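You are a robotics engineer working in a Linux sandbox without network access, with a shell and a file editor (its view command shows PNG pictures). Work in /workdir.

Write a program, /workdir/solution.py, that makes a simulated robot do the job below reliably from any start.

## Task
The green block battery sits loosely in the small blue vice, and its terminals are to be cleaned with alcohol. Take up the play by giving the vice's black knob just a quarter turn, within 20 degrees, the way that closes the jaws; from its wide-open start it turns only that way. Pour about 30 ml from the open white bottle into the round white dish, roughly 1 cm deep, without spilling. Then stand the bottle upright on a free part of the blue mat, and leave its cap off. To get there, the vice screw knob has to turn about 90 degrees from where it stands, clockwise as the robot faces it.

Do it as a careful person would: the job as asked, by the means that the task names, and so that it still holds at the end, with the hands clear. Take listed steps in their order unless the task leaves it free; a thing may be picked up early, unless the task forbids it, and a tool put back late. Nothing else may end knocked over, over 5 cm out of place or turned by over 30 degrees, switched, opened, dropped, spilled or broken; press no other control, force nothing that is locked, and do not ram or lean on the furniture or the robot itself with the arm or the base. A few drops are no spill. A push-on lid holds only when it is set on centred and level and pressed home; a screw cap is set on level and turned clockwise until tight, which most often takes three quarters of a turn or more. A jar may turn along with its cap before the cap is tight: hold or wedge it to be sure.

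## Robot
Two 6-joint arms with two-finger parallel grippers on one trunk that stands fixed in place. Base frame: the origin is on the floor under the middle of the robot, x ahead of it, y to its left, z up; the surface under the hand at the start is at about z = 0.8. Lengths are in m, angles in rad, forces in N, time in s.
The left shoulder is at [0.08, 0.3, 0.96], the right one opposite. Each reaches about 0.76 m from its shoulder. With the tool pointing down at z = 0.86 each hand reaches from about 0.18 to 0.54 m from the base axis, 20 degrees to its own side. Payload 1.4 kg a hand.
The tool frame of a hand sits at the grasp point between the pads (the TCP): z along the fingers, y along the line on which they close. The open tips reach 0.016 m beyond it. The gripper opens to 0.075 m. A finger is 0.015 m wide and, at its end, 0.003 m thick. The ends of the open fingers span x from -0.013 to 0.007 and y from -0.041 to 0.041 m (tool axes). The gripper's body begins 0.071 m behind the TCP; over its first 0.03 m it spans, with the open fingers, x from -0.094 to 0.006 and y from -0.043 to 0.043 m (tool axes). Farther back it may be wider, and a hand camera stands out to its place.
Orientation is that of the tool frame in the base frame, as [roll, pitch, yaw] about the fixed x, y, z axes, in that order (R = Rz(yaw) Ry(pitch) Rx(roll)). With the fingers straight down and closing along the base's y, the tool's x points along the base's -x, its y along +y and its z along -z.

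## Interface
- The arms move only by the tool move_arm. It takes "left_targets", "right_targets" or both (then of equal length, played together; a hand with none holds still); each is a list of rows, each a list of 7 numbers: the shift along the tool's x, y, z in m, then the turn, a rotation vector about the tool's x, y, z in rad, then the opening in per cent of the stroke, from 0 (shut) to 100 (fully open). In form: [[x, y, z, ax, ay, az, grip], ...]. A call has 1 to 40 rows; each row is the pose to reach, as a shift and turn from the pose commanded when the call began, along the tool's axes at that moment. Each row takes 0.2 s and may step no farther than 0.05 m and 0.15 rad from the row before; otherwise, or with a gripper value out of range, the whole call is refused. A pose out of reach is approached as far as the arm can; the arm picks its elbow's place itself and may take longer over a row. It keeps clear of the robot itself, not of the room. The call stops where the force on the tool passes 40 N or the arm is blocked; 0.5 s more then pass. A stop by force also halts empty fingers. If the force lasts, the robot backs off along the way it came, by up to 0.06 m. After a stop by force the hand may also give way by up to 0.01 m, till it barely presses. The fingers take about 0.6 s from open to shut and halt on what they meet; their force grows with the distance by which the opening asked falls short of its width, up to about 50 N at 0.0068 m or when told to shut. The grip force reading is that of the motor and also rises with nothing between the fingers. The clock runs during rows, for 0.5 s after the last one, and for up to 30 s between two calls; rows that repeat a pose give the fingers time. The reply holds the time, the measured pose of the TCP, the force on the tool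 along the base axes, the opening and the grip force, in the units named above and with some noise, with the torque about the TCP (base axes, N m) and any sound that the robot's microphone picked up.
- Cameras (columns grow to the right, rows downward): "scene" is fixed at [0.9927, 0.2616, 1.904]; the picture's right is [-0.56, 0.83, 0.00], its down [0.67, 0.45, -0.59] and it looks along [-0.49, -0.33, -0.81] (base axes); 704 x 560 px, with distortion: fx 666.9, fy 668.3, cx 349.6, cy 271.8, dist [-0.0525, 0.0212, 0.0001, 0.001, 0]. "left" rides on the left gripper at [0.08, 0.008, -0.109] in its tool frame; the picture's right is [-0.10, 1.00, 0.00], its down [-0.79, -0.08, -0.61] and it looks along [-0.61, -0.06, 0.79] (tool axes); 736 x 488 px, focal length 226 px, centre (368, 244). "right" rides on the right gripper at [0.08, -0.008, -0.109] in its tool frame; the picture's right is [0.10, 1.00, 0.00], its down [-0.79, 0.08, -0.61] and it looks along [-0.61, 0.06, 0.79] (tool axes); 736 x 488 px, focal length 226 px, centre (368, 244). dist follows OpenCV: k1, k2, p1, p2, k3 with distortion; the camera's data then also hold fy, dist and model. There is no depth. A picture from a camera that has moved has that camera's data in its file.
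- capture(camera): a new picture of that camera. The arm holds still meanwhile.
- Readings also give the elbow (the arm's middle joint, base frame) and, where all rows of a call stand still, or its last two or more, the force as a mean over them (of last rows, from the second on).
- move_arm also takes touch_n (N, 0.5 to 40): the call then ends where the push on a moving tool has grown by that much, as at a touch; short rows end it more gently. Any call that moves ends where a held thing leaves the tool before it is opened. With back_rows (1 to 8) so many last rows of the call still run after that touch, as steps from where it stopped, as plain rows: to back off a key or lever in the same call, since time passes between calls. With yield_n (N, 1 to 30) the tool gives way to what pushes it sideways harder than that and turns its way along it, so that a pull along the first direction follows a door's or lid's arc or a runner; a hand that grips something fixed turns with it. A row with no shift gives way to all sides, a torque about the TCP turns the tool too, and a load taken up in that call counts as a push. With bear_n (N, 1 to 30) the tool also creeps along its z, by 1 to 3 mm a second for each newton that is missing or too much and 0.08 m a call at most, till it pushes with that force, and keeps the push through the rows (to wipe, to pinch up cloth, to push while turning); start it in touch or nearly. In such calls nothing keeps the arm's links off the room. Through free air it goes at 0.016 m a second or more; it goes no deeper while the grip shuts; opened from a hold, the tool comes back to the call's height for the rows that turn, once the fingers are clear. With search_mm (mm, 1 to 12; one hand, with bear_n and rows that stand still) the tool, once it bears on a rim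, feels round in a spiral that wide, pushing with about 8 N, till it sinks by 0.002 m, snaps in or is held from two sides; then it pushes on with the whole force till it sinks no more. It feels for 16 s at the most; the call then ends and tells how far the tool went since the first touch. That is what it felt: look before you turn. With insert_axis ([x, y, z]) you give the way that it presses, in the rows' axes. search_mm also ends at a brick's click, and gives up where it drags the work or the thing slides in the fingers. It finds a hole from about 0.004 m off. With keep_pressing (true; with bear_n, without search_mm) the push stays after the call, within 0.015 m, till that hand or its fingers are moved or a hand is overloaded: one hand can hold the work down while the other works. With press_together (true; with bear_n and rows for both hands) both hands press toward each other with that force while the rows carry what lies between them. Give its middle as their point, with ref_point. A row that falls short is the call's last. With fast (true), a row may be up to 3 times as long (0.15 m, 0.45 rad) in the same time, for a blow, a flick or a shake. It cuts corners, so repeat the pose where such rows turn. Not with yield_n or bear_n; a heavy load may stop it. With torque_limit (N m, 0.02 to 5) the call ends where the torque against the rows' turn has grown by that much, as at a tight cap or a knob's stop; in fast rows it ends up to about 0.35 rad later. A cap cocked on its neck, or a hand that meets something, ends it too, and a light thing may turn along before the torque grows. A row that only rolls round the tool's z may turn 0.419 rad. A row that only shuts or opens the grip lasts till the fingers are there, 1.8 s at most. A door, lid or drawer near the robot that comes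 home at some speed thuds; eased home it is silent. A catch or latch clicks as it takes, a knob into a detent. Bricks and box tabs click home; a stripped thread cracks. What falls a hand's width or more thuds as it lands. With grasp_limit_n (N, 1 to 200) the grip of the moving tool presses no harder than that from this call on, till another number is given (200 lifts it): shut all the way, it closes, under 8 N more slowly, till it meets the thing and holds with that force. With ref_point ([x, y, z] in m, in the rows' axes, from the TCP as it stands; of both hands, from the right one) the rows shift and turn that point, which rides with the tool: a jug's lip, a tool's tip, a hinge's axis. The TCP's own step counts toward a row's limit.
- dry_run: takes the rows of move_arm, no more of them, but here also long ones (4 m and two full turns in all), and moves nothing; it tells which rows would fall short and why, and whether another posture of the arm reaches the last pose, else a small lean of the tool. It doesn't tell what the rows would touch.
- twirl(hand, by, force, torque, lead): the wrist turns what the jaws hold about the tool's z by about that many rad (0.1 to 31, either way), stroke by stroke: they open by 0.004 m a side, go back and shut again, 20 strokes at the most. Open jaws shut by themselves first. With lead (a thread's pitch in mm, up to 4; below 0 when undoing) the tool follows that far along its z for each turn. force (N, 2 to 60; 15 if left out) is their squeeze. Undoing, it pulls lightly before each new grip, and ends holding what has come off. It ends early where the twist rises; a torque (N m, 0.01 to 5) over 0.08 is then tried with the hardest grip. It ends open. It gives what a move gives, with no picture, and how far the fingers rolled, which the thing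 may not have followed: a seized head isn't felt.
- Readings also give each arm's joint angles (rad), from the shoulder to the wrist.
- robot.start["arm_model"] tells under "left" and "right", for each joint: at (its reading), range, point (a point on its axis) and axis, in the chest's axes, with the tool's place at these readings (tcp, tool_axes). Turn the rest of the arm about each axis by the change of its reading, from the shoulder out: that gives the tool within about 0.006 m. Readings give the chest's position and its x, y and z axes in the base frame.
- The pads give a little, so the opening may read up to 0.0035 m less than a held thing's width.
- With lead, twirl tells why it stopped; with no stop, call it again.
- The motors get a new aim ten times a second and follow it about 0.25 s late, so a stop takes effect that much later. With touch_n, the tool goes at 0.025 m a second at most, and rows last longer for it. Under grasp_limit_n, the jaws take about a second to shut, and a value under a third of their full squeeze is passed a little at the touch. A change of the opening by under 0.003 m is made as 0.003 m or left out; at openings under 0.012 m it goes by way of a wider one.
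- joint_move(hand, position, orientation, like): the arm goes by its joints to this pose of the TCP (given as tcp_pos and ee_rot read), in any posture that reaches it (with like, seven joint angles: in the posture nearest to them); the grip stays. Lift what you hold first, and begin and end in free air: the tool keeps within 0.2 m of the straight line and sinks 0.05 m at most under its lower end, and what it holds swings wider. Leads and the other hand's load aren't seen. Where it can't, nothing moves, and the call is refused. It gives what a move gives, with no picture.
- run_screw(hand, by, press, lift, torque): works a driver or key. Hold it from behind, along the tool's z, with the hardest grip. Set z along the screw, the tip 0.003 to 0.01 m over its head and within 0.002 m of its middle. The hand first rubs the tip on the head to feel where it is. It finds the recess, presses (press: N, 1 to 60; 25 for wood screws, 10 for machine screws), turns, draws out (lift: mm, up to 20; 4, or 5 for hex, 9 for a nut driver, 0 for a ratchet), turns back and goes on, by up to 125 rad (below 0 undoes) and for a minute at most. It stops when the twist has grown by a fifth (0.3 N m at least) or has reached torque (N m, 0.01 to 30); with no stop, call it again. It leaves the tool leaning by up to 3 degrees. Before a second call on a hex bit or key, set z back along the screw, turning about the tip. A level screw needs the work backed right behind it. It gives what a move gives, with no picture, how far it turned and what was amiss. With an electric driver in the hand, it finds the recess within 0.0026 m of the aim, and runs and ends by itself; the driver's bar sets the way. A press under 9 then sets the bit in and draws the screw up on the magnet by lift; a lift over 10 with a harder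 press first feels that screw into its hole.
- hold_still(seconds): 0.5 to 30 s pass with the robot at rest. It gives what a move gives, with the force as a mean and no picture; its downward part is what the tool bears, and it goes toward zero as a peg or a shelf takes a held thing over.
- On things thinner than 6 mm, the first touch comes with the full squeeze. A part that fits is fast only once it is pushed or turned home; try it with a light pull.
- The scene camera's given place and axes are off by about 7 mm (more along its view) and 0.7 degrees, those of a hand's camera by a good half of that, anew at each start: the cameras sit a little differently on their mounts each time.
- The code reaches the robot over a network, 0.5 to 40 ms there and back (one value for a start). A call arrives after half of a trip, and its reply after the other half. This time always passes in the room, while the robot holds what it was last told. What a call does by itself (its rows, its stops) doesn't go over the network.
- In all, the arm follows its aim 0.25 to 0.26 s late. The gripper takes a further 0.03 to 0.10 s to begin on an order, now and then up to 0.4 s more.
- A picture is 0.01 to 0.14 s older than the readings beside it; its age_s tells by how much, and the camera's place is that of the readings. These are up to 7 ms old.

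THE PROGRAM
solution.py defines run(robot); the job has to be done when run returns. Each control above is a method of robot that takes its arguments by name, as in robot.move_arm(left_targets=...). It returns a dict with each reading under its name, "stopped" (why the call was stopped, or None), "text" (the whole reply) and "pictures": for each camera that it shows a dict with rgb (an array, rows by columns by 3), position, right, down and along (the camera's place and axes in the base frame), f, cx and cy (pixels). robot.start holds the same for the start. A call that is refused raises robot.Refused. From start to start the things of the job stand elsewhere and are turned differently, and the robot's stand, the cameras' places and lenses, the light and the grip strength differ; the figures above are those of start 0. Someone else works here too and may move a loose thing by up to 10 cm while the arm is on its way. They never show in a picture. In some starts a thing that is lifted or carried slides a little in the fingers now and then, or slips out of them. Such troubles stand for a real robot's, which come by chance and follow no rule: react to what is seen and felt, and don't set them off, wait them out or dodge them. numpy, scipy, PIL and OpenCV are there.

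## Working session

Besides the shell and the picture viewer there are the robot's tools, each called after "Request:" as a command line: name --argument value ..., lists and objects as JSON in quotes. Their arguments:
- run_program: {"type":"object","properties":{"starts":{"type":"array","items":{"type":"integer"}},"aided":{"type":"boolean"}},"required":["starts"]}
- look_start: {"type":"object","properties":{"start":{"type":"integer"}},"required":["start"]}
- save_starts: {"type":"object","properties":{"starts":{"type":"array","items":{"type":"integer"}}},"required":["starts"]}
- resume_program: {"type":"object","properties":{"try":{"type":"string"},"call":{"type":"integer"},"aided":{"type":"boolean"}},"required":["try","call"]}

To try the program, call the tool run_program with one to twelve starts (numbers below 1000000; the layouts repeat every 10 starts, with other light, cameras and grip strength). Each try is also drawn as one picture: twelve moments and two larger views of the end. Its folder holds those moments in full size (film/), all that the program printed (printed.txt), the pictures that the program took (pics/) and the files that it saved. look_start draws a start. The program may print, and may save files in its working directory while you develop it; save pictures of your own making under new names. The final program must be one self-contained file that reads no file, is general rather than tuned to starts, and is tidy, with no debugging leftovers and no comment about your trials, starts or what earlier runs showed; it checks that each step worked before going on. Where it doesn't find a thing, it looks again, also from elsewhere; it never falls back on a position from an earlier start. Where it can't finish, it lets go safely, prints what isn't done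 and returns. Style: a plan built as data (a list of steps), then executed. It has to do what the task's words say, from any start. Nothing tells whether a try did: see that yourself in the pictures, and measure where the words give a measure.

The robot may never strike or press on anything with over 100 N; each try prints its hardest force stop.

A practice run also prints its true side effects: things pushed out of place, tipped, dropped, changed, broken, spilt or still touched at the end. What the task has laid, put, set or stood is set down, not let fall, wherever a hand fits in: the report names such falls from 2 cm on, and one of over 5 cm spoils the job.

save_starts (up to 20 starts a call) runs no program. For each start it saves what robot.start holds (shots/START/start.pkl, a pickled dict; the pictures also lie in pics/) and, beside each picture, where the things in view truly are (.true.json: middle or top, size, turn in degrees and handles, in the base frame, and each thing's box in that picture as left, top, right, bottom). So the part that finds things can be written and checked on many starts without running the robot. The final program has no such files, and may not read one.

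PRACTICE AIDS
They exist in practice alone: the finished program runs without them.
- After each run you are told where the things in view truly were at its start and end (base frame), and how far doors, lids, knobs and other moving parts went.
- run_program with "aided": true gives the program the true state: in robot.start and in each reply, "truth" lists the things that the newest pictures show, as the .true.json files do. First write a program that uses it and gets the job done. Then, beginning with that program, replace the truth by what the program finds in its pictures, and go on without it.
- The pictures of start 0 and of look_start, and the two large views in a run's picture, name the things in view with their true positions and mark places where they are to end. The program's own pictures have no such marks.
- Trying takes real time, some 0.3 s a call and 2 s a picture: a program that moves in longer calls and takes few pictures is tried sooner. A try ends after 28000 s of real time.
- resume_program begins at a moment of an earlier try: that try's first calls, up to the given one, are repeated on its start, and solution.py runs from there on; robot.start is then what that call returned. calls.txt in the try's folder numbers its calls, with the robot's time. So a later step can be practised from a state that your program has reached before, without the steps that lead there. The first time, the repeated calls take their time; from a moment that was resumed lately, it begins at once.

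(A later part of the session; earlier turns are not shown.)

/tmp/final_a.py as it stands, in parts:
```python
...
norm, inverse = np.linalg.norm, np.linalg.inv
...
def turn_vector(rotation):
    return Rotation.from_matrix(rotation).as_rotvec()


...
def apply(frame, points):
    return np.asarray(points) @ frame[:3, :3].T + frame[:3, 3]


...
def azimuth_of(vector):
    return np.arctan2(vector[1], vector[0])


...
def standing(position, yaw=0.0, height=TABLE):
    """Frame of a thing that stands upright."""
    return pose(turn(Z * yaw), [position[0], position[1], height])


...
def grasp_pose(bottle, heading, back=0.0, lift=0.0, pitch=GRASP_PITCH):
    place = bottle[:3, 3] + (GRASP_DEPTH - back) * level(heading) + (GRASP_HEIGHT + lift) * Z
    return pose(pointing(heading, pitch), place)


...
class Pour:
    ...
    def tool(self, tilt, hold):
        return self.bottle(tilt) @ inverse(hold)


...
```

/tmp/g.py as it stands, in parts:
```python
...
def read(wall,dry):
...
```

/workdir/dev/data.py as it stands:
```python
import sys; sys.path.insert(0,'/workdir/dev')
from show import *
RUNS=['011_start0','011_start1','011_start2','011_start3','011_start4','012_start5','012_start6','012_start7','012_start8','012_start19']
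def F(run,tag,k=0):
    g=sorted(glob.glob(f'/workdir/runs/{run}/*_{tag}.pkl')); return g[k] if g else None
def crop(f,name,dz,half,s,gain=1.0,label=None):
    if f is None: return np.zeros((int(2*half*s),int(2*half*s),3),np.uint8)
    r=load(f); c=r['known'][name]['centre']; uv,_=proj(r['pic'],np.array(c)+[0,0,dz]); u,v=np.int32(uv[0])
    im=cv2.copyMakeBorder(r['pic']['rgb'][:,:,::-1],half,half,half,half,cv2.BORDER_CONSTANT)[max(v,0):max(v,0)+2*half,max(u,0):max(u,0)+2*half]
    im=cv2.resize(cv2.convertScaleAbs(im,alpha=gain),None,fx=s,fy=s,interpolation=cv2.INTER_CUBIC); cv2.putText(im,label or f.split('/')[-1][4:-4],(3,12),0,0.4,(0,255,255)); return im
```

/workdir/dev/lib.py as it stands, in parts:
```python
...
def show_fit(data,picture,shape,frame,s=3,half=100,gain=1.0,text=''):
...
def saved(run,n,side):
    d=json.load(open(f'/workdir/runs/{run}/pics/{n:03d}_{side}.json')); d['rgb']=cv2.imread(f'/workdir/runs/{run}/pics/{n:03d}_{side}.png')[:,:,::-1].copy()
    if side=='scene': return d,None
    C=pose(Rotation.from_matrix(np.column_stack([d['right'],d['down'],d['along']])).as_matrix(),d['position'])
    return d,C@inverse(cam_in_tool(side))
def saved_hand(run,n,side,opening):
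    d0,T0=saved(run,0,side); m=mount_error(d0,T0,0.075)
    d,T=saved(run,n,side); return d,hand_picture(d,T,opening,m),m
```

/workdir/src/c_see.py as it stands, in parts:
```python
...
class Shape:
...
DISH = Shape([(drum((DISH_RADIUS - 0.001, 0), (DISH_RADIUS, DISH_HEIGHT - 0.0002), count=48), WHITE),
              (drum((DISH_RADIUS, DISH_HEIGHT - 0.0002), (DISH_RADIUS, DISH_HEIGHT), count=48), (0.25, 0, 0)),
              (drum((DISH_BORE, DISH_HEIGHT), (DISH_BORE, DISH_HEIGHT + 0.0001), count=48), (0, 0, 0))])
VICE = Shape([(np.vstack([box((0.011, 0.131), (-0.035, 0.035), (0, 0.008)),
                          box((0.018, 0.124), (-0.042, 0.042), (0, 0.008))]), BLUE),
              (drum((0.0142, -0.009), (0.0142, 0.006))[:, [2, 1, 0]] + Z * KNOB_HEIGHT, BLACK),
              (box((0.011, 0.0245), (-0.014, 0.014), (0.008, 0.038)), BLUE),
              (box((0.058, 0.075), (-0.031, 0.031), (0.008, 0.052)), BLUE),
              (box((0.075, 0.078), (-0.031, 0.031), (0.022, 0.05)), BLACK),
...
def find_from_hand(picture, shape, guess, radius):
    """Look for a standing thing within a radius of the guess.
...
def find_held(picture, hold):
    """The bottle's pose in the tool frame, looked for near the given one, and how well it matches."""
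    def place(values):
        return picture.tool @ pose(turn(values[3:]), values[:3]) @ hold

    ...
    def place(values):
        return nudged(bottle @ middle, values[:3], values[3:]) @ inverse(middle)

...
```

Request:
run_program --starts '[131,2042,35353,464,57575]'

```text
start 131: the program ran to its end; ended at 706 s after 473 calls; force stops 0; side effects: alcohol bottle tipped; spilled 57 ml or g; something was spilt; picture: runs/025_start131/film.png
truly, at the start (base frame, m): vice screw knob middle [0.439, 0.25, 0.828], turned to -0.0 degrees (shut 0.0, open 2340.0); alcohol bottle middle [0.438, -0.049, 0.866], turned 83.0 degrees; solvent dish middle [0.384, 0.11, 0.815], turned 68.0 degrees; blue bench mat middle [0.775, -0.23, 0.801], turned -90.0 degrees; vice jaw middle [0.505, 0.25, 0.833], slid to 0.0 (shut 0.0, open 0.026); small vice middle [0.51, 0.25, 0.826], turned -90.0 degrees; block battery middle [0.528, 0.252, 0.834], turned 107.0 degrees; lid middle [0.55, -0.15, 0.808], turned -90.0 degrees; wide heat-shrink sleeve middle [0.618, -0.36, 0.805], turned -25.0 degrees; wide heat-shrink sleeve middle [0.634, -0.322, 0.805], turned -80.0 degrees; thin heat-shrink sleeve middle [0.638, -0.252, 0.803], turned -70.0 degrees; curved tweezers middle [0.623, -0.166, 0.803], turned -90.0 degrees; tweezers leaf middle [0.623, -0.166, 0.807], turned to 5.0 degrees (shut 5.0, open 0.0); solid-core audio wire middle [0.681, -0.372, 0.803], turned -90.0 degrees; processor chip middle [0.7, -0.242, 0.811], turned -90.0 degrees; board power switch middle [0.712, -0.294, 0.816], slid to 0.0 (shut 0.0, open 0.006)
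truly, at the end (base frame, m): vice screw knob middle [0.439, 0.251, 0.828], turned to 92.9 degrees (shut 0.0, open 2340.0); alcohol bottle middle [0.528, 0.052, 0.825], turned 25.0 degrees; solvent dish middle [0.384, 0.11, 0.815], turned 68.0 degrees; blue bench mat middle [0.775, -0.23, 0.801], turned -90.0 degrees; vice jaw middle [0.506, 0.251, 0.833], slid to 0.001 (shut 0.0, open 0.026); block battery middle [0.528, 0.252, 0.834], turned -144.0 degrees; small vice middle [0.51, 0.251, 0.826], turned -91.0 degrees
truly, parts that move: vice screw knob turns from 0 (shut) to 2340 (open) degrees: -0 at the start, -0 to 92.9 on the way, 92.9 at the end; vice jaw slides from 0 (shut) to 26 (open) mm: 0 at the start, 0 to 1 on the way, 1 at the end; tweezers leaf turns from 5 (shut) to 0 (open) degrees: 5 at the start, 5 to 5 on the way, 5 at the end; board power switch slides from 0 (shut) to 6 (open) mm: 0 at the start, 0 to 0 on the way, 0 at the end; reset button slides from 0 (shut) to 2 (open) mm: -0 at the start, -0 to -0 on the way, -0 at the end; phase trimmer wheel turns from -130 (shut) to 130 (open) degrees: -0 at the start, -0 to -0 on the way, -0 at the end; upright blue capacitor turns from 0 (shut) to 68 (open) degrees: -0 at the start, -0 to -0 on the way, -0 at the end
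The knob is turned by 90 degrees.
Could not pour into the dish: the bottle has left the fingers.
Could not find the things: the bottle is nowhere to be seen.
Could not find the things: the bottle is nowhere to be seen.
Could not find the things: the bottle is nowhere to be seen.
Could not find the things: the bottle is nowhere to be seen.
Could not find the things: the bottle is nowhere to be seen.
Could not find the things: the bottle is nowhere to be seen.
Could not find the things: the bottle is nowhere to be seen.
Could not find the things: the bottle is nowhere to be seen.
Could not find the things: the bottle is nowhere to be seen.
Could not find the things: the bottle is nowhere to be seen.
Could not find the things: the bottle is nowhere to be seen.
Not done: find the things; take the bottle; pour into the dish; stand the bottle on the mat.

start 2042: the program ran to its end; ended at 493 s after 368 calls; force stops 0; side effects: none; picture: runs/025_start2042/film.png
truly, at the start (base frame, m): vice screw knob middle [0.439, 0.2, 0.828], turned to -0.0 degrees (shut 0.0, open 2340.0); alcohol bottle middle [0.422, -0.197, 0.866], turned 75.0 degrees; solvent dish middle [0.403, 0.083, 0.815], turned -134.0 degrees; blue bench mat middle [0.775, -0.28, 0.801], turned -90.0 degrees; vice jaw middle [0.505, 0.2, 0.833], slid to 0.0 (shut 0.0, open 0.026); small vice middle [0.51, 0.2, 0.826], turned -90.0 degrees; block battery middle [0.528, 0.202, 0.834], turned 107.0 degrees; lid middle [0.55, -0.2, 0.808], turned -90.0 degrees; curved tweezers middle [0.623, -0.216, 0.803], turned -90.0 degrees; tweezers leaf middle [0.623, -0.216, 0.807], turned to 5.0 degrees (shut 5.0, open 0.0); thin heat-shrink sleeve middle [0.638, -0.302, 0.803],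 turned -70.0 degrees; wide heat-shrink sleeve middle [0.618, -0.41, 0.805], turned -25.0 degrees; wide heat-shrink sleeve middle [0.634, -0.372, 0.805], turned -80.0 degrees; processor chip middle [0.7, -0.292, 0.811], turned -90.0 degrees; solid-core audio wire middle [0.681, -0.422, 0.803], turned -90.0 degrees; board power switch middle [0.712, -0.344, 0.816], slid to 0.0 (shut 0.0, open 0.006)
truly, at the end (base frame, m): vice screw knob middle [0.439, 0.202, 0.828], turned to 95.2 degrees (shut 0.0, open 2340.0); alcohol bottle middle [0.646, -0.045, 0.868], turned 43.0 degrees; solvent dish middle [0.403, 0.083, 0.815], turned -134.0 degrees; blue bench mat middle [0.775, -0.28, 0.801], turned -90.0 degrees; wide heat-shrink sleeve middle [0.618, -0.41, 0.805], turned -25.0 degrees; vice jaw middle [0.506, 0.201, 0.833], slid to 0.0011 (shut 0.0, open 0.026)
truly, parts that move: vice screw knob turns from 0 (shut) to 2340 (open) degrees: -0 at the start, -0 to 95.2 on the way, 95.2 at the end; vice jaw slides from 0 (shut) to 26 (open) mm: 0 at the start, 0 to 1.1 on the way, 1.1 at the end; tweezers leaf turns from 5 (shut) to 0 (open) degrees: 5 at the start, 5 to 5 on the way, 5 at the end; board power switch slides from 0 (shut) to 6 (open) mm: 0 at the start, 0 to 0 on the way, 0 at the end; phase trimmer wheel turns from -130 (shut) to 130 (open) degrees: -0 at the start, -0 to -0 on the way, -0 at the end; upright blue capacitor turns from 0 (shut) to 68 (open) degrees: -0 at the start, -0 to -0 on the way, -0 at the end; hue trimmer wheel turns from -130 (shut) to 130 (open) degrees: -0 at the start, -0 to -0 on the way, -0 at the end
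The knob is turned by 90 degrees.
Could not take the bottle: the right arm was stopped: stopped in row 4 (right hand): the held thing left the tool; the commanded pose is now the measured one.
The bottle has slid in the fingers by 4 mm at its mouth.
Could not pour into the dish: the left hand does not see the dish.
Could not find the things: the dish is nowhere to be seen.
Could not pour into the dish: the left hand does not see the dish.
Could not find the things: the dish is nowhere to be seen.
The bottle has slid in the fingers by 7 mm at its mouth.
Could not pour into the dish: the left hand does not see the dish.
Could not find the things: the dish is nowhere to be seen.
Could not pour into the dish: the left hand does not see the dish.
Could not find the things: the dish is nowhere to be seen.
The bottle has slid in the fingers by 8 mm at its mouth.
The bottle has slid in the fingers by 5 mm at its mouth.
Not done: pour into the dish; stand the bottle on the mat.

start 35353: the program ran to its end; ended at 185 s after 229 calls; force stops 0; side effects: none; picture: runs/025_start35353/film.png
truly, at the start (base frame, m): vice screw knob middle [0.389, 0.25, 0.828], turned to -0.0 degrees (shut 0.0, open 2340.0); alcohol bottle middle [0.402, 0.013, 0.866], turned -172.0 degrees; solvent dish middle [0.479, 0.134, 0.815], turned 37.0 degrees; blue bench mat middle [0.725, -0.23, 0.801], turned -90.0 degrees; vice jaw middle [0.455, 0.25, 0.833], slid to 0.0 (shut 0.0, open 0.026); block battery middle [0.478, 0.252, 0.834], turned 107.0 degrees; small vice middle [0.46, 0.25, 0.826], turned -90.0 degrees; thin heat-shrink sleeve middle [0.566, -0.282, 0.803], turned -125.0 degrees; wide heat-shrink sleeve middle [0.568, -0.36, 0.805], turned -25.0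 degrees; lid middle [0.5, -0.15, 0.808], turned -90.0 degrees; wide heat-shrink sleeve middle [0.584, -0.322, 0.805], turned -80.0 degrees; thin heat-shrink sleeve middle [0.588, -0.252, 0.803], turned -70.0 degrees; curved tweezers middle [0.573, -0.166, 0.803], turned -90.0 degrees; tweezers leaf middle [0.573, -0.166, 0.807], turned to 5.0 degrees (shut 5.0, open 0.0); solid-core audio wire middle [0.631, -0.372, 0.803], turned -90.0 degrees; processor chip middle [0.65, -0.242, 0.811], turned -90.0 degrees
truly, at the end (base frame, m): vice screw knob middle [0.389, 0.251, 0.828], turned to 89.0 degrees (shut 0.0, open 2340.0); alcohol bottle middle [0.608, 0.009, 0.868], turned 164.0 degrees; solvent dish middle [0.479, 0.134, 0.815], turned 37.0 degrees; blue bench mat middle [0.725, -0.23, 0.801], turned -90.0 degrees; vice jaw middle [0.456, 0.251, 0.833], slid to 0.001 (shut 0.0, open 0.026); block battery middle [0.478, 0.252, 0.834], turned -146.0 degrees; small vice middle [0.46, 0.25, 0.826], turned -90.0 degrees; wide heat-shrink sleeve middle [0.568, -0.36, 0.805], turned -25.0 degrees; test cartridge middle [0.596, -0.49, 0.809], turned -90.0 degrees; wide heat-shrink sleeve middle [0.584, -0.322, 0.805], turned -80.0 degrees; thin heat-shrink sleeve middle [0.566, -0.282, 0.803], turned -125.0 degrees
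truly, parts that move: vice screw knob turns from 0 (shut) to 2340 (open) degrees: -0 at the start, -0 to 89 on the way, 89 at the end; vice jaw slides from 0 (shut) to 26 (open) mm: 0 at the start, 0 to 1 on the way, 1 at the end; tweezers leaf turns from 5 (shut) to 0 (open) degrees: 5 at the start, 5 to 5 on the way, 5 at the end; board power switch slides from 0 (shut) to 6 (open) mm: 0 at the start, 0 to 0 on the way, 0 at the end; reset button slides from 0 (shut) to 2 (open) mm: -0 at the start, -0 to -0 on the way, -0 at the end; phase trimmer wheel turns from -130 (shut) to 130 (open) degrees: -0 at the start, -0 to -0 on the way, -0 at the end; upright blue capacitor turns from 0 (shut) to 68 (open) degrees: -0 at the start, -0 to -0 on the way, -0 at the end; hue trimmer wheel turns from -130 (shut) to 130 (open) degrees: -0 at the start, -0 to -0 on the way, -0 at the end
The knob is turned by 90 degrees.
The bottle has slid in the fingers by 8 mm at its mouth.
The bottle has slid in the fingers by 4 mm at its mouth.
The dish holds about 32 ml.
The bottle stands on the mat.
The job is done.

start 464: the program ran to its end; ended at 199 s after 271 calls; force stops 0; side effects: none; picture: runs/025_start464/film.png
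truly, at the start (base frame, m): vice screw knob middle [0.489, 0.25, 0.828], turned to -0.0 degrees (shut 0.0, open 2340.0); alcohol bottle middle [0.576, -0.038, 0.866], turned 135.0 degrees; solvent dish middle [0.448, 0.076, 0.815], turned 106.0 degrees; blue bench mat middle [0.825, -0.23, 0.801], turned -90.0 degrees; vice jaw middle [0.555, 0.25, 0.833], slid to 0.0 (shut 0.0, open 0.026); small vice middle [0.56, 0.25, 0.826], turned -90.0 degrees; block battery middle [0.578, 0.252, 0.834], turned 107.0 degrees; lid middle [0.6, -0.15, 0.808], turned -90.0 degrees; wide heat-shrink sleeve middle [0.668, -0.36, 0.805], turned -25.0 degrees; wide heat-shrink sleeve middle [0.684, -0.322, 0.805], turned -80.0 degrees; thin heat-shrink sleeve middle [0.688, -0.252, 0.803], turned -70.0 degrees; curved tweezers middle [0.673, -0.166, 0.803], turned -90.0 degrees; tweezers leaf middle [0.673, -0.166, 0.807], turned to 5.0 degrees (shut 5.0, open 0.0); solid-core audio wire middle [0.731, -0.372, 0.803], turned -90.0 degrees; processor chip middle [0.75, -0.242, 0.811], turned -90.0 degrees; test cartridge middle [0.696, -0.49, 0.809], turned -90.0 degrees
truly, at the end (base frame, m): vice screw knob middle [0.489, 0.251, 0.828], turned to 91.5 degrees (shut 0.0, open 2340.0); alcohol bottle middle [0.696, 0.005, 0.868], turned 133.0 degrees; solvent dish middle [0.448, 0.076, 0.815], turned 106.0 degrees; blue bench mat middle [0.825, -0.23, 0.801], turned -90.0 degrees
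truly, parts that move: vice screw knob turns from 0 (shut) to 2340 (open) degrees: -0 at the start, -0 to 91.5 on the way, 91.5 at the end; vice jaw slides from 0 (shut) to 26 (open) mm: 0 at the start, 0 to 1 on the way, 1 at the end; tweezers leaf turns from 5 (shut) to 0 (open) degrees: 5 at the start, 5 to 5 on the way, 5 at the end; reset button slides from 0 (shut) to 2 (open) mm: -0 at the start, -0 to -0 on the way, -0 at the end; phase trimmer wheel turns from -130 (shut) to 130 (open) degrees: -0 at the start, -0 to -0 on the way, -0 at the end; upright blue capacitor turns from 0 (shut) to 68 (open) degrees: -0 at the start, -0 to -0 on the way, -0 at the end; hue trimmer wheel turns from -130 (shut) to 130 (open) degrees: -0 at the start, -0 to -0 on the way, -0 at the end
The knob is turned by 91 degrees.
The dish holds about 29 ml.
The bottle stands on the mat.
The job is done.

start 57575: the program ran to its end; ended at 189 s after 237 calls; force stops 0; side effects: none; picture: runs/025_start57575/film.png
truly, at the start (base frame, m): vice screw knob middle [0.439, 0.2, 0.828], turned to -0.0 degrees (shut 0.0, open 2340.0); alcohol bottle middle [0.491, -0.148, 0.866], turned -167.0 degrees; solvent dish middle [0.461, 0.083, 0.815], turned -29.0 degrees; blue bench mat middle [0.775, -0.28, 0.801], turned -90.0 degrees; vice jaw middle [0.505, 0.2, 0.833], slid to 0.0 (shut 0.0, open 0.026); small vice middle [0.51, 0.2, 0.826], turned -90.0 degrees; block battery middle [0.528, 0.202, 0.834], turned 107.0 degrees; lid middle [0.55, -0.2, 0.808], turned -90.0 degrees; curved tweezers middle [0.623, -0.216, 0.803], turned -90.0 degrees; tweezers leaf middle [0.623, -0.216, 0.807], turned to 5.0 degrees (shut 5.0, open 0.0); thin heat-shrink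 sleeve middle [0.638, -0.302, 0.803], turned -70.0 degrees; wide heat-shrink sleeve middle [0.618, -0.41, 0.805], turned -25.0 degrees; wide heat-shrink sleeve middle [0.634, -0.372, 0.805], turned -80.0 degrees; processor chip middle [0.7, -0.292, 0.811], turned -90.0 degrees; solid-core audio wire middle [0.681, -0.422, 0.803], turned -90.0 degrees; board power switch middle [0.712, -0.344, 0.816], slid to 0.0 (shut 0.0, open 0.006)
truly, at the end (base frame, m): vice screw knob middle [0.439, 0.201, 0.828], turned to 92.5 degrees (shut 0.0, open 2340.0); alcohol bottle middle [0.652, -0.034, 0.868], turned -138.0 degrees; solvent dish middle [0.461, 0.083, 0.815], turned -29.0 degrees; blue bench mat middle [0.775, -0.28, 0.801], turned -90.0 degrees
truly, parts that move: vice screw knob turns from 0 (shut) to 2340 (open) degrees: -0 at the start, -0 to 92.5 on the way, 92.5 at the end; vice jaw slides from 0 (shut) to 26 (open) mm: 0 at the start, 0 to 1 on the way, 1 at the end; tweezers leaf turns from 5 (shut) to 0 (open) degrees: 5 at the start, 5 to 5 on the way, 5 at the end; board power switch slides from 0 (shut) to 6 (open) mm: 0 at the start, 0 to 0 on the way, 0 at the end; reset button slides from 0 (shut) to 2 (open) mm: -0 at the start, -0 to -0 on the way, -0 at the end; phase trimmer wheel turns from -130 (shut) to 130 (open) degrees: -0 at the start, -0 to -0 on the way, -0 at the end; upright blue capacitor turns from 0 (shut) to 68 (open) degrees: -0 at the start, -0 to -0 on the way, -0 at the end; hue trimmer wheel turns from -130 (shut) to 130 (open) degrees: -0 at the start, -0 to -0 on the way, -0 at the end
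The knob is turned by 90 degrees.
The dish holds about 29 ml.
The bottle stands on the mat.
The job is done.
```

```bash
cd /workdir; sed -n '48,110p' runs/025_start131/calls.txt | cut -c1-170; ls runs/025_start131/pics | grep png | head -30 | tr '\n' ' '; echo; ls runs/025_start2042/pics | grep png | head -48 | tr '\n' ' '
```

```text
48 67.8 s move_arm
49 70.8 s move_arm
50 72.1 s move_arm
51 72.8 s move_arm
52 73.7 s move_arm
53 76.7 s move_arm
54 78.4 s move_arm
55 79.1 s move_arm
56 79.8 s move_arm
57 79.9 s capture
58 81.0 s move_arm
59 82.3 s move_arm
60 83.0 s move_arm
61 83.1 s capture
62 84.2 s move_arm
63 85.1 s move_arm
64 85.1 s capture
65 86.5 s move_arm
66 86.5 s capture
67 87.7 s move_arm
68 87.7 s capture
69 89.3 s move_arm
70 91.4 s move_arm
71 91.4 s capture
72 92.4 s move_arm
73 93.2 s move_arm
74 93.9 s move_arm
75 93.9 s capture
76 95.8 s move_arm
77 95.8 s capture
78 99.2 s move_arm
79 100.3 s move_arm
80 100.3 s capture
81 101.7 s move_arm
82 102.4 s move_arm
83 102.5 s capture
84 103.4 s move_arm
85 106.3 s move_arm
86 107.0 s move_arm
87 108.4 s move_arm
88 109.1 s move_arm
89 109.1 s capture
90 109.3 s capture
91 109.5 s capture
92 110.9 s move_arm
93 111.6 s move_arm
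94 111.6 s capture
95 111.7 s capture
96 113.1 s move_arm
97 113.8 s move_arm
98 113.8 s capture
99 115.2 s move_arm
100 115.9 s move_arm
101 116.6 s move_arm
102 117.3 s move_arm
103 118.1 s move_arm
104 118.1 s capture
105 119.3 s move_arm
106 119.3 s capture
107 119.4 s capture
108 120.2 s move_arm
109 120.2 s capture
110 120.3 s capture
000_left.png 000_right.png 000_scene.png 013_scene.png 019_left.png 023_left.png 026_left.png 039_left.png 044_left.png 069_right.png 073_right.png 077_right.png 079_right.png 081_right.png 085_right.png 089_right.png 092_right.png 095_right.png 099_right.png 106_left.png 107_right.png 108_left.png 111_right.png 112_left.png 115_right.png 122_left.png 124_left.png 125_right.png 127_left.png 128_right.png 
000_left.png 000_right.png 000_scene.png 013_scene.png 021_left.png 023_left.png 027_left.png 042_left.png 046_left.png 072_right.png 076_right.png 080_right.png 082_right.png 088_right.png 093_right.png 096_right.png 106_scene.png 114_right.png 117_right.png 120_right.png 122_right.png 126_right.png 132_right.png 135_right.png 137_right.png 141_right.png 144_right.png 151_left.png 161_right.png 164_right.png 168_right.png 170_right.png 171_scene.png 176_left.png 180_left.png 185_left.png 191_right.png 192_scene.png 196_right.png 199_right.png 202_right.png 204_right.png 213_left.png 223_right.png 226_right.png 229_right.png 231_right.png 232_scene.png 
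```

```bash
cd /workdir; cat > dev/t_drop.py <<'E'
import sys; sys.path.insert(0,'/workdir/dev')
from lib import *
import glob
run=sys.argv[1]; lo,hi=int(sys.argv[2]),int(sys.argv[3])
ids=[i for i in sorted(int(p.split('/')[-1].split('_')[0]) for p in glob.glob(f'runs/{run}/pics/*_right.png')) if lo<=i<=hi]
hold=None
for i in ids:
    d,p,m=saved_hand(run,i,'right',0.049)
    if hold is None:
        T=p.tool; h=azimuth_of(T[:3,2]); hold=inverse(grasp_pose(standing([0,0]),0))@standing([0,0]); hold,q=find_held(p,hold)
    s,q=find_held(p,hold); ch=inverse(hold)@s
    print(i,p.tool[:3,3].round(3),f'tilt {np.degrees(np.arccos((p.tool@hold)[2,2])):.0f} q {q:.2f}',(1000*(apply(ch,Z*.133)-Z*.133)).round(1),np.degrees(turn_vector(ch[:3,:3])).round(1))
E
python dev/t_drop.py 025_start131 85 200; sed -n '110,175p' runs/025_start131/calls.txt | awk '{printf "%s:%s:%s ",$1,$2,substr($4,1,1)}'; ls runs/025_start131/pics | grep png | sed -n '30,75p' | tr '\n' ' '
```

```text
85 [ 0.442 -0.046  0.866] tilt 1 q 0.50 [-0.2 -0.3  0. ] [ 0.2 -0.1  0. ]
89 [ 0.441 -0.047  0.877] tilt 1 q 0.48 [ 0.7 -0.4 -0. ] [ 0.2  0.3 -0. ]
92 [ 0.444 -0.046  0.912] tilt 2 q 0.17 [ 6.7  1.9 -8.9] [ 1.6  2.2 -0.2]
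95 [ 0.448 -0.013  0.915] tilt 1 q 0.18 [ 3.2  1.5 -3.3] [ 1.6  2.3 -0.2]
99 [0.45  0.014 0.912] tilt 1 q 0.15 [ 0.1  1.4 -3.3] [ 1.7  0.9 -0.2]
107 [0.451 0.014 0.912] tilt 1 q 0.12 [ 8.7 -4.1 -6.2] [-1.3  3.   0.3]
111 [0.434 0.039 0.908] tilt 24 q 0.14 [ 2.4  0.8 -3.5] [ 1.7  1.4 -0.2]
115 [0.418 0.057 0.894] tilt 49 q 0.09 [5.5 0.  9.6] [ 0.5  0.5 -0. ]
125 [0.421 0.051 0.88 ] tilt 61 q 0.15 [ 10.5   1.7 -10.9] [ 1.3  3.4 -0.2]
128 [0.421 0.05  0.877] tilt 63 q 0.15 [ 6.   1.1 -5.6] [ 1.4  3.3 -0.2]
131 [0.421 0.049 0.876] tilt 64 q 0.16 [ 2.2  1.1 -5.6] [ 1.5  1.9 -0.2]
135 [0.42  0.049 0.875] tilt 66 q 0.14 [ 0.1  1.2 -5.2] [ 1.3  0.4 -0.1]
138 [0.422 0.048 0.875] tilt 67 q 0.15 [ 2.9  1.1 -6.2] [ 1.6  1.7 -0.2]
141 [0.422 0.047 0.874] tilt 69 q 0.16 [ 6.2  0.8 -6.6] [ 1.1  2.4 -0.2]
144 [0.423 0.048 0.874] tilt 70 q 0.17 [ 5.8  0.1 -6.5] [ 2.2  2.1 -0.2]
147 [0.423 0.049 0.873] tilt 71 q 0.16 [ 3.3  0.9 -7. ] [ 1.4  1.1 -0.2]
191 [ 0.389 -0.09   1.01 ] tilt 29 q 0.21 [11.1 -1.8  5.5] [-1.2  1.   0.1]
195 [ 0.376 -0.219  1.003] tilt 31 q 0.20 [  0.3   1.  -12.6] [ 1.6 -3.6 -0.1]
110:120.3:c 111:121.1:m 112:121.1:c 113:121.2:c 114:122.0:m 115:122.0:c 116:122.1:c 117:122.9:m 118:122.9:c 119:123.0:c 120:123.8:m 121:123.8:c 122:123.8:c 123:124.7:m 124:124.7:c 125:124.7:c 126:125.5:m 127:125.6:c 128:125.6:c 129:126.6:m 130:126.7:c 131:128.2:m 132:129.8:m 133:130.9:m 134:133.8:m 135:134.6:m 136:135.3:m 137:136.6:m 138:138.2:m 139:139.6:m 140:142.5:m 141:145.5:m 142:146.2:m 143:146.9:m 144:146.9:c 145:155.9:m 146:158.9:m 147:159.6:m 148:159.6:c 149:162.2:m 150:163.8:m 151:164.6:m 152:164.6:c 153:167.3:m 154:168.9:m 155:169.6:m 156:169.6:c 157:172.4:m 158:175.3:m 159:177.8:m 160:178.6:m 161:179.3:m 162:182.2:m 163:184.0:m 164:184.7:m 165:184.7:c 166:187.3:m 167:188.6:m 168:189.4:m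 169:189.4:c 170:192.3:m 171:195.2:m 172:196.1:m 173:196.9:m 174:196.9:c 175:206.1:m 128_right.png 130_left.png 131_right.png 134_left.png 135_right.png 137_left.png 138_right.png 140_left.png 141_right.png 143_left.png 144_right.png 146_left.png 147_right.png 149_left.png 166_scene.png 171_left.png 176_left.png 180_left.png 191_right.png 195_right.png 201_scene.png 206_left.png 210_left.png 214_left.png 225_right.png 229_right.png 235_scene.png 239_left.png 244_left.png 248_left.png 258_right.png 262_right.png 268_scene.png 272_left.png 277_left.png 281_left.png 291_right.png 295_right.png 300_scene.png 304_left.png 309_left.png 313_left.png 323_right.png 327_right.png 332_scene.png 336_left.png 
```

```bash
cd /workdir; cat > dev/tile.py <<'E'
import sys,cv2,numpy as np
run=sys.argv[1]; cols=int(sys.argv[2]); w=int(sys.argv[3]); T=[]
for n in sys.argv[4:]:
    im=cv2.imread(f'/workdir/runs/{run}/pics/{n}.png'); im=cv2.resize(im,(w,int(w*488/736)),interpolation=cv2.INTER_AREA)
    cv2.putText(im,n,(3,14),0,0.5,(0,0,255)); T.append(im)
while len(T)%cols: T.append(T[0]*0)
cv2.imwrite('/tmp/tile.png',np.vstack([np.hstack(T[i:i+cols]) for i in range(0,len(T),cols)]))
E
python dev/tile.py 025_start131 3 480 085_right 089_right 092_right 099_right 147_right 108_left 122_left 146_left 149_left
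```

```text
(no output)
```

View /tmp/tile.png

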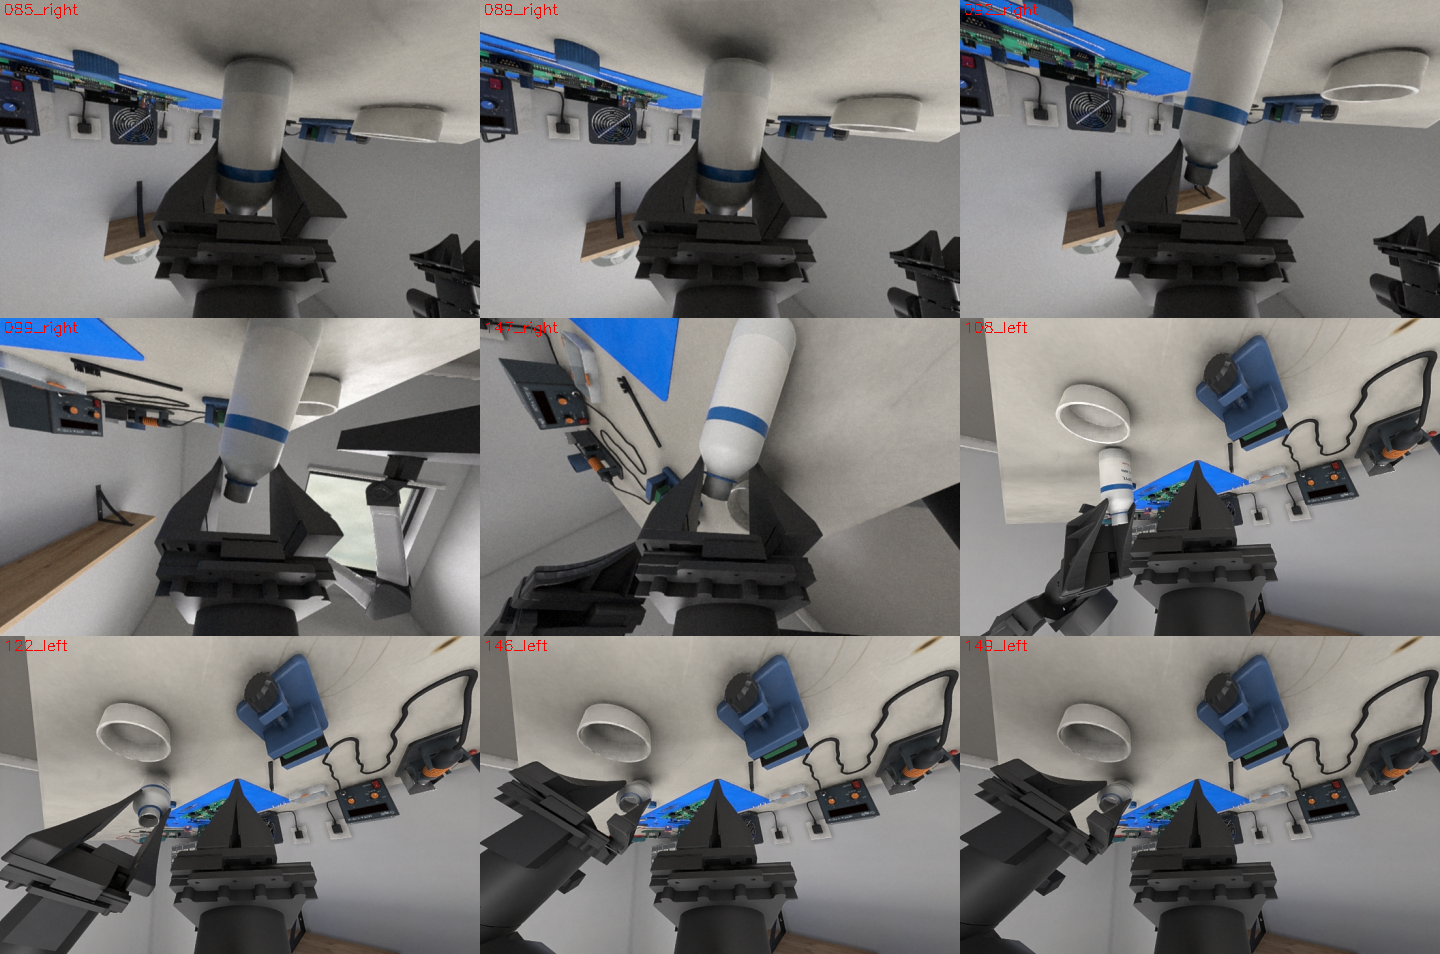

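```bash
cd /workdir; python dev/tile.py 025_start2042 3 480 093_right 096_right 144_right 151_left 171_scene 176_left
python - <<'E'
import glob,re,numpy as np
for f in sorted(glob.glob('/workdir/runs/*/log.txt')):
    R=np.array([[float(a),float(b)] for a,b in re.findall(r'find_held q ([\d.]+) .* w ([\d.]+)',open(f).read())])
    if len(R): print(f.split('/')[-2][:11],f'q0 {R[0,0]:.2f} min {R[:,0].min():.2f} w {1000*R[:,1].min():.1f}-{1000*R[:,1].max():.1f}',end=' | ')
E
```

```text
013_start20 q0 0.50 min 0.44 w 48.6-48.8 | 013_start21 q0 0.50 min 0.42 w 47.7-48.1 | 018_start22 q0 0.51 min 0.39 w 47.5-49.0 | 018_start23 q0 0.48 min 0.40 w 47.6-47.9 | 018_start24 q0 0.46 min 0.37 w 47.7-47.7 | 018_start25 q0 0.53 min 0.44 w 47.7-47.9 | 019_start24 q0 0.48 min 0.38 w 47.4-47.7 | 020_start17 q0 0.46 min 0.45 w 48.0-48.0 | 020_start24 q0 0.45 min 0.37 w 47.7-48.0 | 021_start26 q0 0.52 min 0.47 w 48.5-48.8 | 021_start27 q0 0.50 min 0.46 w 47.6-47.8 | 021_start28 q0 0.49 min 0.40 w 46.7-48.6 | 021_start29 q0 0.51 min 0.38 w 47.8-47.8 | 021_start30 q0 0.52 min 0.41 w 48.3-48.5 | 021_start34 q0 0.50 min 0.41 w 47.8-48.1 | 022_start0 q0 0.53 min 0.47 w 48.6-49.0 | 022_start5 q0 0.52 min 0.40 w 47.7-48.0 | 023_start0 q0 0.53 min 0.44 w 47.9-49.0 | 023_start8 q0 0.50 min 0.46 w 48.1-48.7 | 024_start9 q0 0.51 min 0.43 w 47.8-47.8 | 
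```

View /tmp/tile.png

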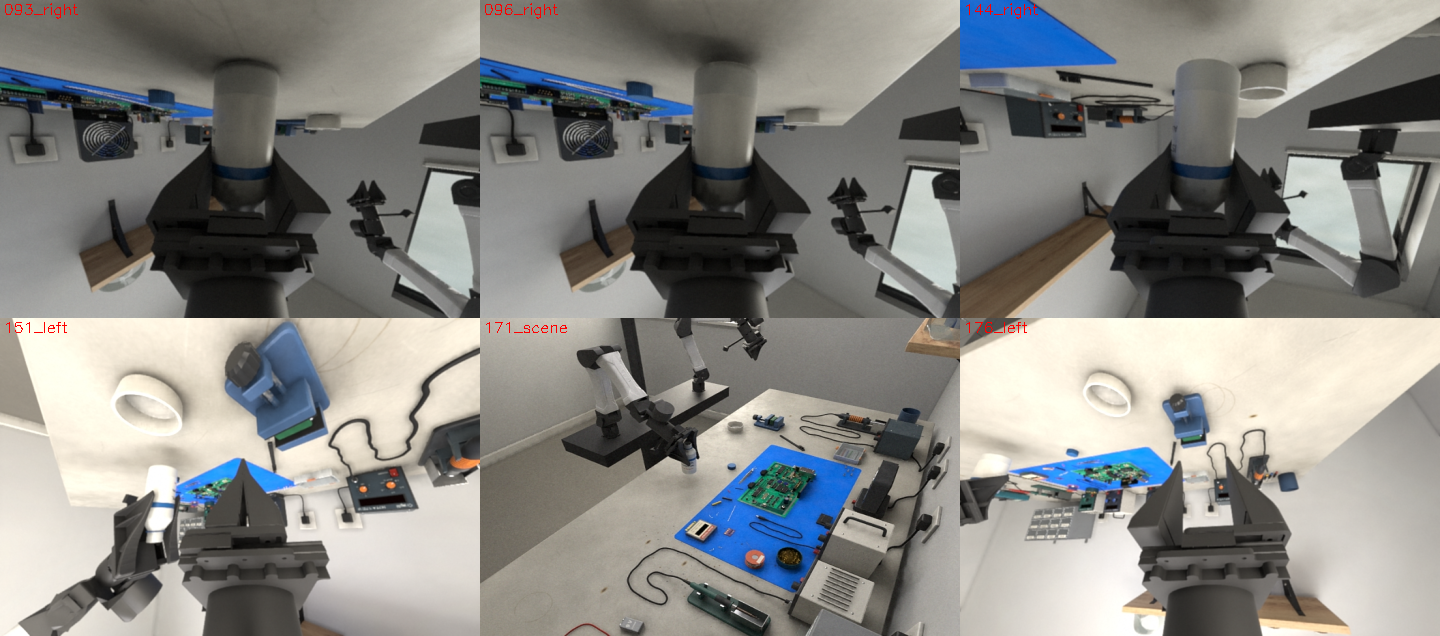

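```bash
cd /workdir; cat > dev/t_2042.py <<'E'
import sys; sys.path.insert(0,'/workdir/dev')
from lib import *
import glob
run='025_start2042'; tiles=[]
for i,name,shape,xy,op in [(21,'vice',VICE,(0.439,0.2),0.046),(23,'vice',VICE,(0.439,0.2),0.046),(27,'vice',VICE,(0.439,0.2),0.046),(151,'dish',DISH,(0.403,0.083),0),(176,'dish',DISH,(0.403,0.083),0.046),(213,'dish',DISH,(0.403,0.083),0)]:
    d,p,m=saved_hand(run,i,'left',op); s=find_from_hand(p,shape,standing(xy),0.025)
    print(i,name,s.place[:3,3],round(s.quality,2))
    if name=='dish': tiles.append(show_fit(d,p,shape,s.apparent,s=3,half=70,text=f'{i} {s.quality:.2f}'))
cv2.imwrite('/tmp/t.png',np.hstack(tiles))
d,_=saved(run,151,'left'); print(d['rgb'][110:150,200:250].reshape(-1,3).mean(0), np.percentile(d['rgb'],[50,75,90,99]))
L=[]
for f in sorted(glob.glob('shots/*/pics/000_left.png')+glob.glob('shots/*/pics/000_right.png')+glob.glob('runs/0[12][1358]*/pics/000_[lr]*.png')):
    im=cv2.imread(f); L.append((int(np.percentile(im[:150].mean(2),70)),f))
L.sort(); print([l[0] for l in L]); print(L[-6:],L[:3])
E
python dev/t_2042.py
```

```text
21 vice [0.4441 0.1976 0.7999] 0.67
23 vice [0.4407 0.1951 0.8018] 0.62
27 vice [0.4435 0.1985 0.8   ] 0.59
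151 dish [0.4044 0.0811 0.8027] 0.38
176 dish [0.4036 0.0916 0.8014] 0.41
213 dish [0.4055 0.0821 0.8027] 0.38
[229.595  222.8175 209.0285] [208. 229. 244. 255.]
[95, 98, 98, 99, 99, 108, 108, 111, 111, 111, 112, 114, 114, 114, 115, 117, 118, 118, 122, 129, 133, 133, 140, 145, 145, 146, 150, 150, 150, 152, 152, 155, 156, 158, 158, 158, 158, 158, 161, 161, 166, 166, 166, 166, 166, 168, 169, 170, 170, 170, 171, 171, 172, 173, 173, 173, 174, 174, 174, 174, 175, 175, 177, 177, 177, 179, 179, 183, 183, 184, 184, 184, 186, 186, 186, 188, 190, 190, 190, 192, 192, 193, 194, 194, 195, 197, 197, 199, 199, 203, 206, 206, 207, 207, 208, 210, 210, 216, 218, 250]
[(208, 'runs/018_start22/pics/000_left.png'), (210, 'runs/025_start57575/pics/000_left.png'), (210, 'runs/025_start57575/pics/000_right.png'), (216, 'runs/021_start29/pics/000_right.png'), (218, 'shots/18/pics/000_left.png'), (250, 'runs/025_start2042/pics/000_left.png')] [(95, 'runs/021_start27/pics/000_right.png'), (98, 'runs/015_start17/pics/000_left.png'), (98, 'shots/17/pics/000_left.png')]
```

View /tmp/t.png

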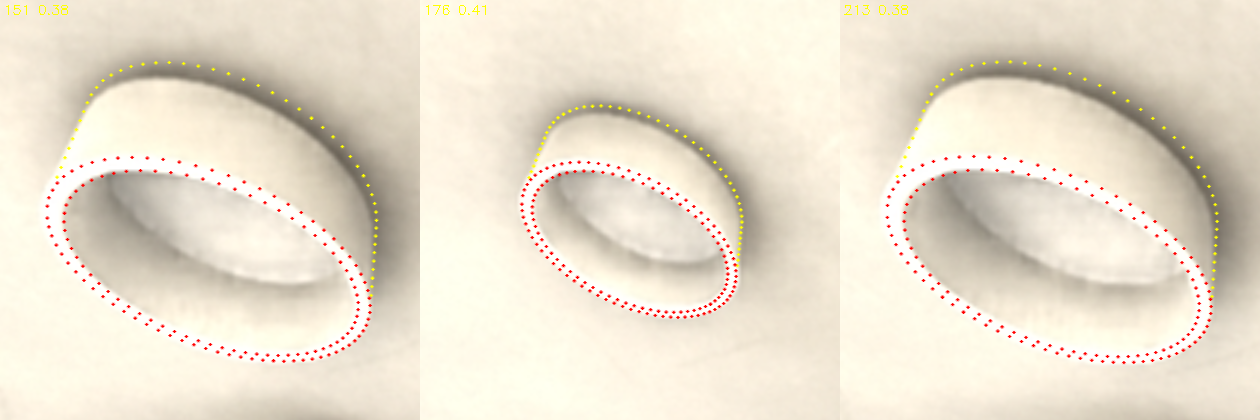

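Request:
save_starts --starts '[900001,900012,900023,900034,900045,900056,900067,900078,900089,900090,900101,900112,900123,900134,900145,900156,900167,900178,900189,900190]'

```text
shots/900001: start.pkl, pics/000_scene.true.json, pics/000_right.true.json, pics/000_left.true.json
shots/900012: start.pkl, pics/000_scene.true.json, pics/000_right.true.json, pics/000_left.true.json
shots/900023: start.pkl, pics/000_scene.true.json, pics/000_right.true.json, pics/000_left.true.json
shots/900034: start.pkl, pics/000_scene.true.json, pics/000_right.true.json, pics/000_left.true.json
shots/900045: start.pkl, pics/000_scene.true.json, pics/000_right.true.json, pics/000_left.true.json
shots/900056: start.pkl, pics/000_scene.true.json, pics/000_right.true.json, pics/000_left.true.json
shots/900067: start.pkl, pics/000_scene.true.json, pics/000_right.true.json, pics/000_left.true.json
shots/900078: start.pkl, pics/000_scene.true.json, pics/000_right.true.json, pics/000_left.true.json
shots/900089: start.pkl, pics/000_scene.true.json, pics/000_right.true.json, pics/000_left.true.json
shots/900090: start.pkl, pics/000_scene.true.json, pics/000_right.true.json, pics/000_left.true.json
shots/900101: start.pkl, pics/000_scene.true.json, pics/000_right.true.json, pics/000_left.true.json
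shots/900112: start.pkl, pics/000_scene.true.json, pics/000_right.true.json, pics/000_left.true.json
shots/900123: start.pkl, pics/000_scene.true.json, pics/000_right.true.json, pics/000_left.true.json
shots/900134: start.pkl, pics/000_scene.true.json, pics/000_right.true.json, pics/000_left.true.json
shots/900145: start.pkl, pics/000_scene.true.json, pics/000_right.true.json, pics/000_left.true.json
shots/900156: start.pkl, pics/000_scene.true.json, pics/000_right.true.json, pics/000_left.true.json
shots/900167: start.pkl, pics/000_scene.true.json, pics/000_right.true.json, pics/000_left.true.json
shots/900178: start.pkl, pics/000_scene.true.json, pics/000_right.true.json, pics/000_left.true.json
shots/900189: start.pkl, pics/000_scene.true.json, pics/000_right.true.json, pics/000_left.true.json
shots/900190: start.pkl, pics/000_scene.true.json, pics/000_right.true.json, pics/000_left.true.json
```

Request:
save_starts --starts '[900201,900212,900223,900234,900245,900256,900267,900278,900289,900290,900301,900312,900323,900334,900345,900356,900367,900378,900389,900390]'

```text
shots/900201: start.pkl, pics/000_scene.true.json, pics/000_right.true.json, pics/000_left.true.json
shots/900212: start.pkl, pics/000_scene.true.json, pics/000_right.true.json, pics/000_left.true.json
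shots/900223: start.pkl, pics/000_scene.true.json, pics/000_right.true.json, pics/000_left.true.json
shots/900234: start.pkl, pics/000_scene.true.json, pics/000_right.true.json, pics/000_left.true.json
shots/900245: start.pkl, pics/000_scene.true.json, pics/000_right.true.json, pics/000_left.true.json
shots/900256: start.pkl, pics/000_scene.true.json, pics/000_right.true.json, pics/000_left.true.json
shots/900267: start.pkl, pics/000_scene.true.json, pics/000_right.true.json, pics/000_left.true.json
shots/900278: start.pkl, pics/000_scene.true.json, pics/000_right.true.json, pics/000_left.true.json
shots/900289: start.pkl, pics/000_scene.true.json, pics/000_right.true.json, pics/000_left.true.json
shots/900290: start.pkl, pics/000_scene.true.json, pics/000_right.true.json, pics/000_left.true.json
shots/900301: start.pkl, pics/000_scene.true.json, pics/000_right.true.json, pics/000_left.true.json
shots/900312: start.pkl, pics/000_scene.true.json, pics/000_right.true.json, pics/000_left.true.json
shots/900323: start.pkl, pics/000_scene.true.json, pics/000_right.true.json, pics/000_left.true.json
shots/900334: start.pkl, pics/000_scene.true.json, pics/000_right.true.json, pics/000_left.true.json
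shots/900345: start.pkl, pics/000_scene.true.json, pics/000_right.true.json, pics/000_left.true.json
shots/900356: start.pkl, pics/000_scene.true.json, pics/000_right.true.json, pics/000_left.true.json
shots/900367: start.pkl, pics/000_scene.true.json, pics/000_right.true.json, pics/000_left.true.json
shots/900378: start.pkl, pics/000_scene.true.json, pics/000_right.true.json, pics/000_left.true.json
shots/900389: start.pkl, pics/000_scene.true.json, pics/000_right.true.json, pics/000_left.true.json
shots/900390: start.pkl, pics/000_scene.true.json, pics/000_right.true.json, pics/000_left.true.json
```

Request:
save_starts --starts '[900402,900412,900422,900432,900442,900452,900468,900478,900488,900498,900509,900519,900529,900535,900545,900555,900561,900573,900586,900590]'

```text
shots/900402: start.pkl, pics/000_scene.true.json, pics/000_right.true.json, pics/000_left.true.json
shots/900412: start.pkl, pics/000_scene.true.json, pics/000_right.true.json, pics/000_left.true.json
shots/900422: start.pkl, pics/000_scene.true.json, pics/000_right.true.json, pics/000_left.true.json
shots/900432: start.pkl, pics/000_scene.true.json, pics/000_right.true.json, pics/000_left.true.json
shots/900442: start.pkl, pics/000_scene.true.json, pics/000_right.true.json, pics/000_left.true.json
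shots/900452: start.pkl, pics/000_scene.true.json, pics/000_right.true.json, pics/000_left.true.json
shots/900468: start.pkl, pics/000_scene.true.json, pics/000_right.true.json, pics/000_left.true.json
shots/900478: start.pkl, pics/000_scene.true.json, pics/000_right.true.json, pics/000_left.true.json
shots/900488: start.pkl, pics/000_scene.true.json, pics/000_right.true.json, pics/000_left.true.json
shots/900498: start.pkl, pics/000_scene.true.json, pics/000_right.true.json, pics/000_left.true.json
shots/900509: start.pkl, pics/000_scene.true.json, pics/000_right.true.json, pics/000_left.true.json
shots/900519: start.pkl, pics/000_scene.true.json, pics/000_right.true.json, pics/000_left.true.json
shots/900529: start.pkl, pics/000_scene.true.json, pics/000_right.true.json, pics/000_left.true.json
shots/900535: start.pkl, pics/000_scene.true.json, pics/000_right.true.json, pics/000_left.true.json
shots/900545: start.pkl, pics/000_scene.true.json, pics/000_right.true.json, pics/000_left.true.json
shots/900555: start.pkl, pics/000_scene.true.json, pics/000_right.true.json, pics/000_left.true.json
shots/900561: start.pkl, pics/000_scene.true.json, pics/000_right.true.json, pics/000_left.true.json
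shots/900573: start.pkl, pics/000_scene.true.json, pics/000_right.true.json, pics/000_left.true.json
shots/900586: start.pkl, pics/000_scene.true.json, pics/000_right.true.json, pics/000_left.true.json
shots/900590: start.pkl, pics/000_scene.true.json, pics/000_right.true.json, pics/000_left.true.json
```

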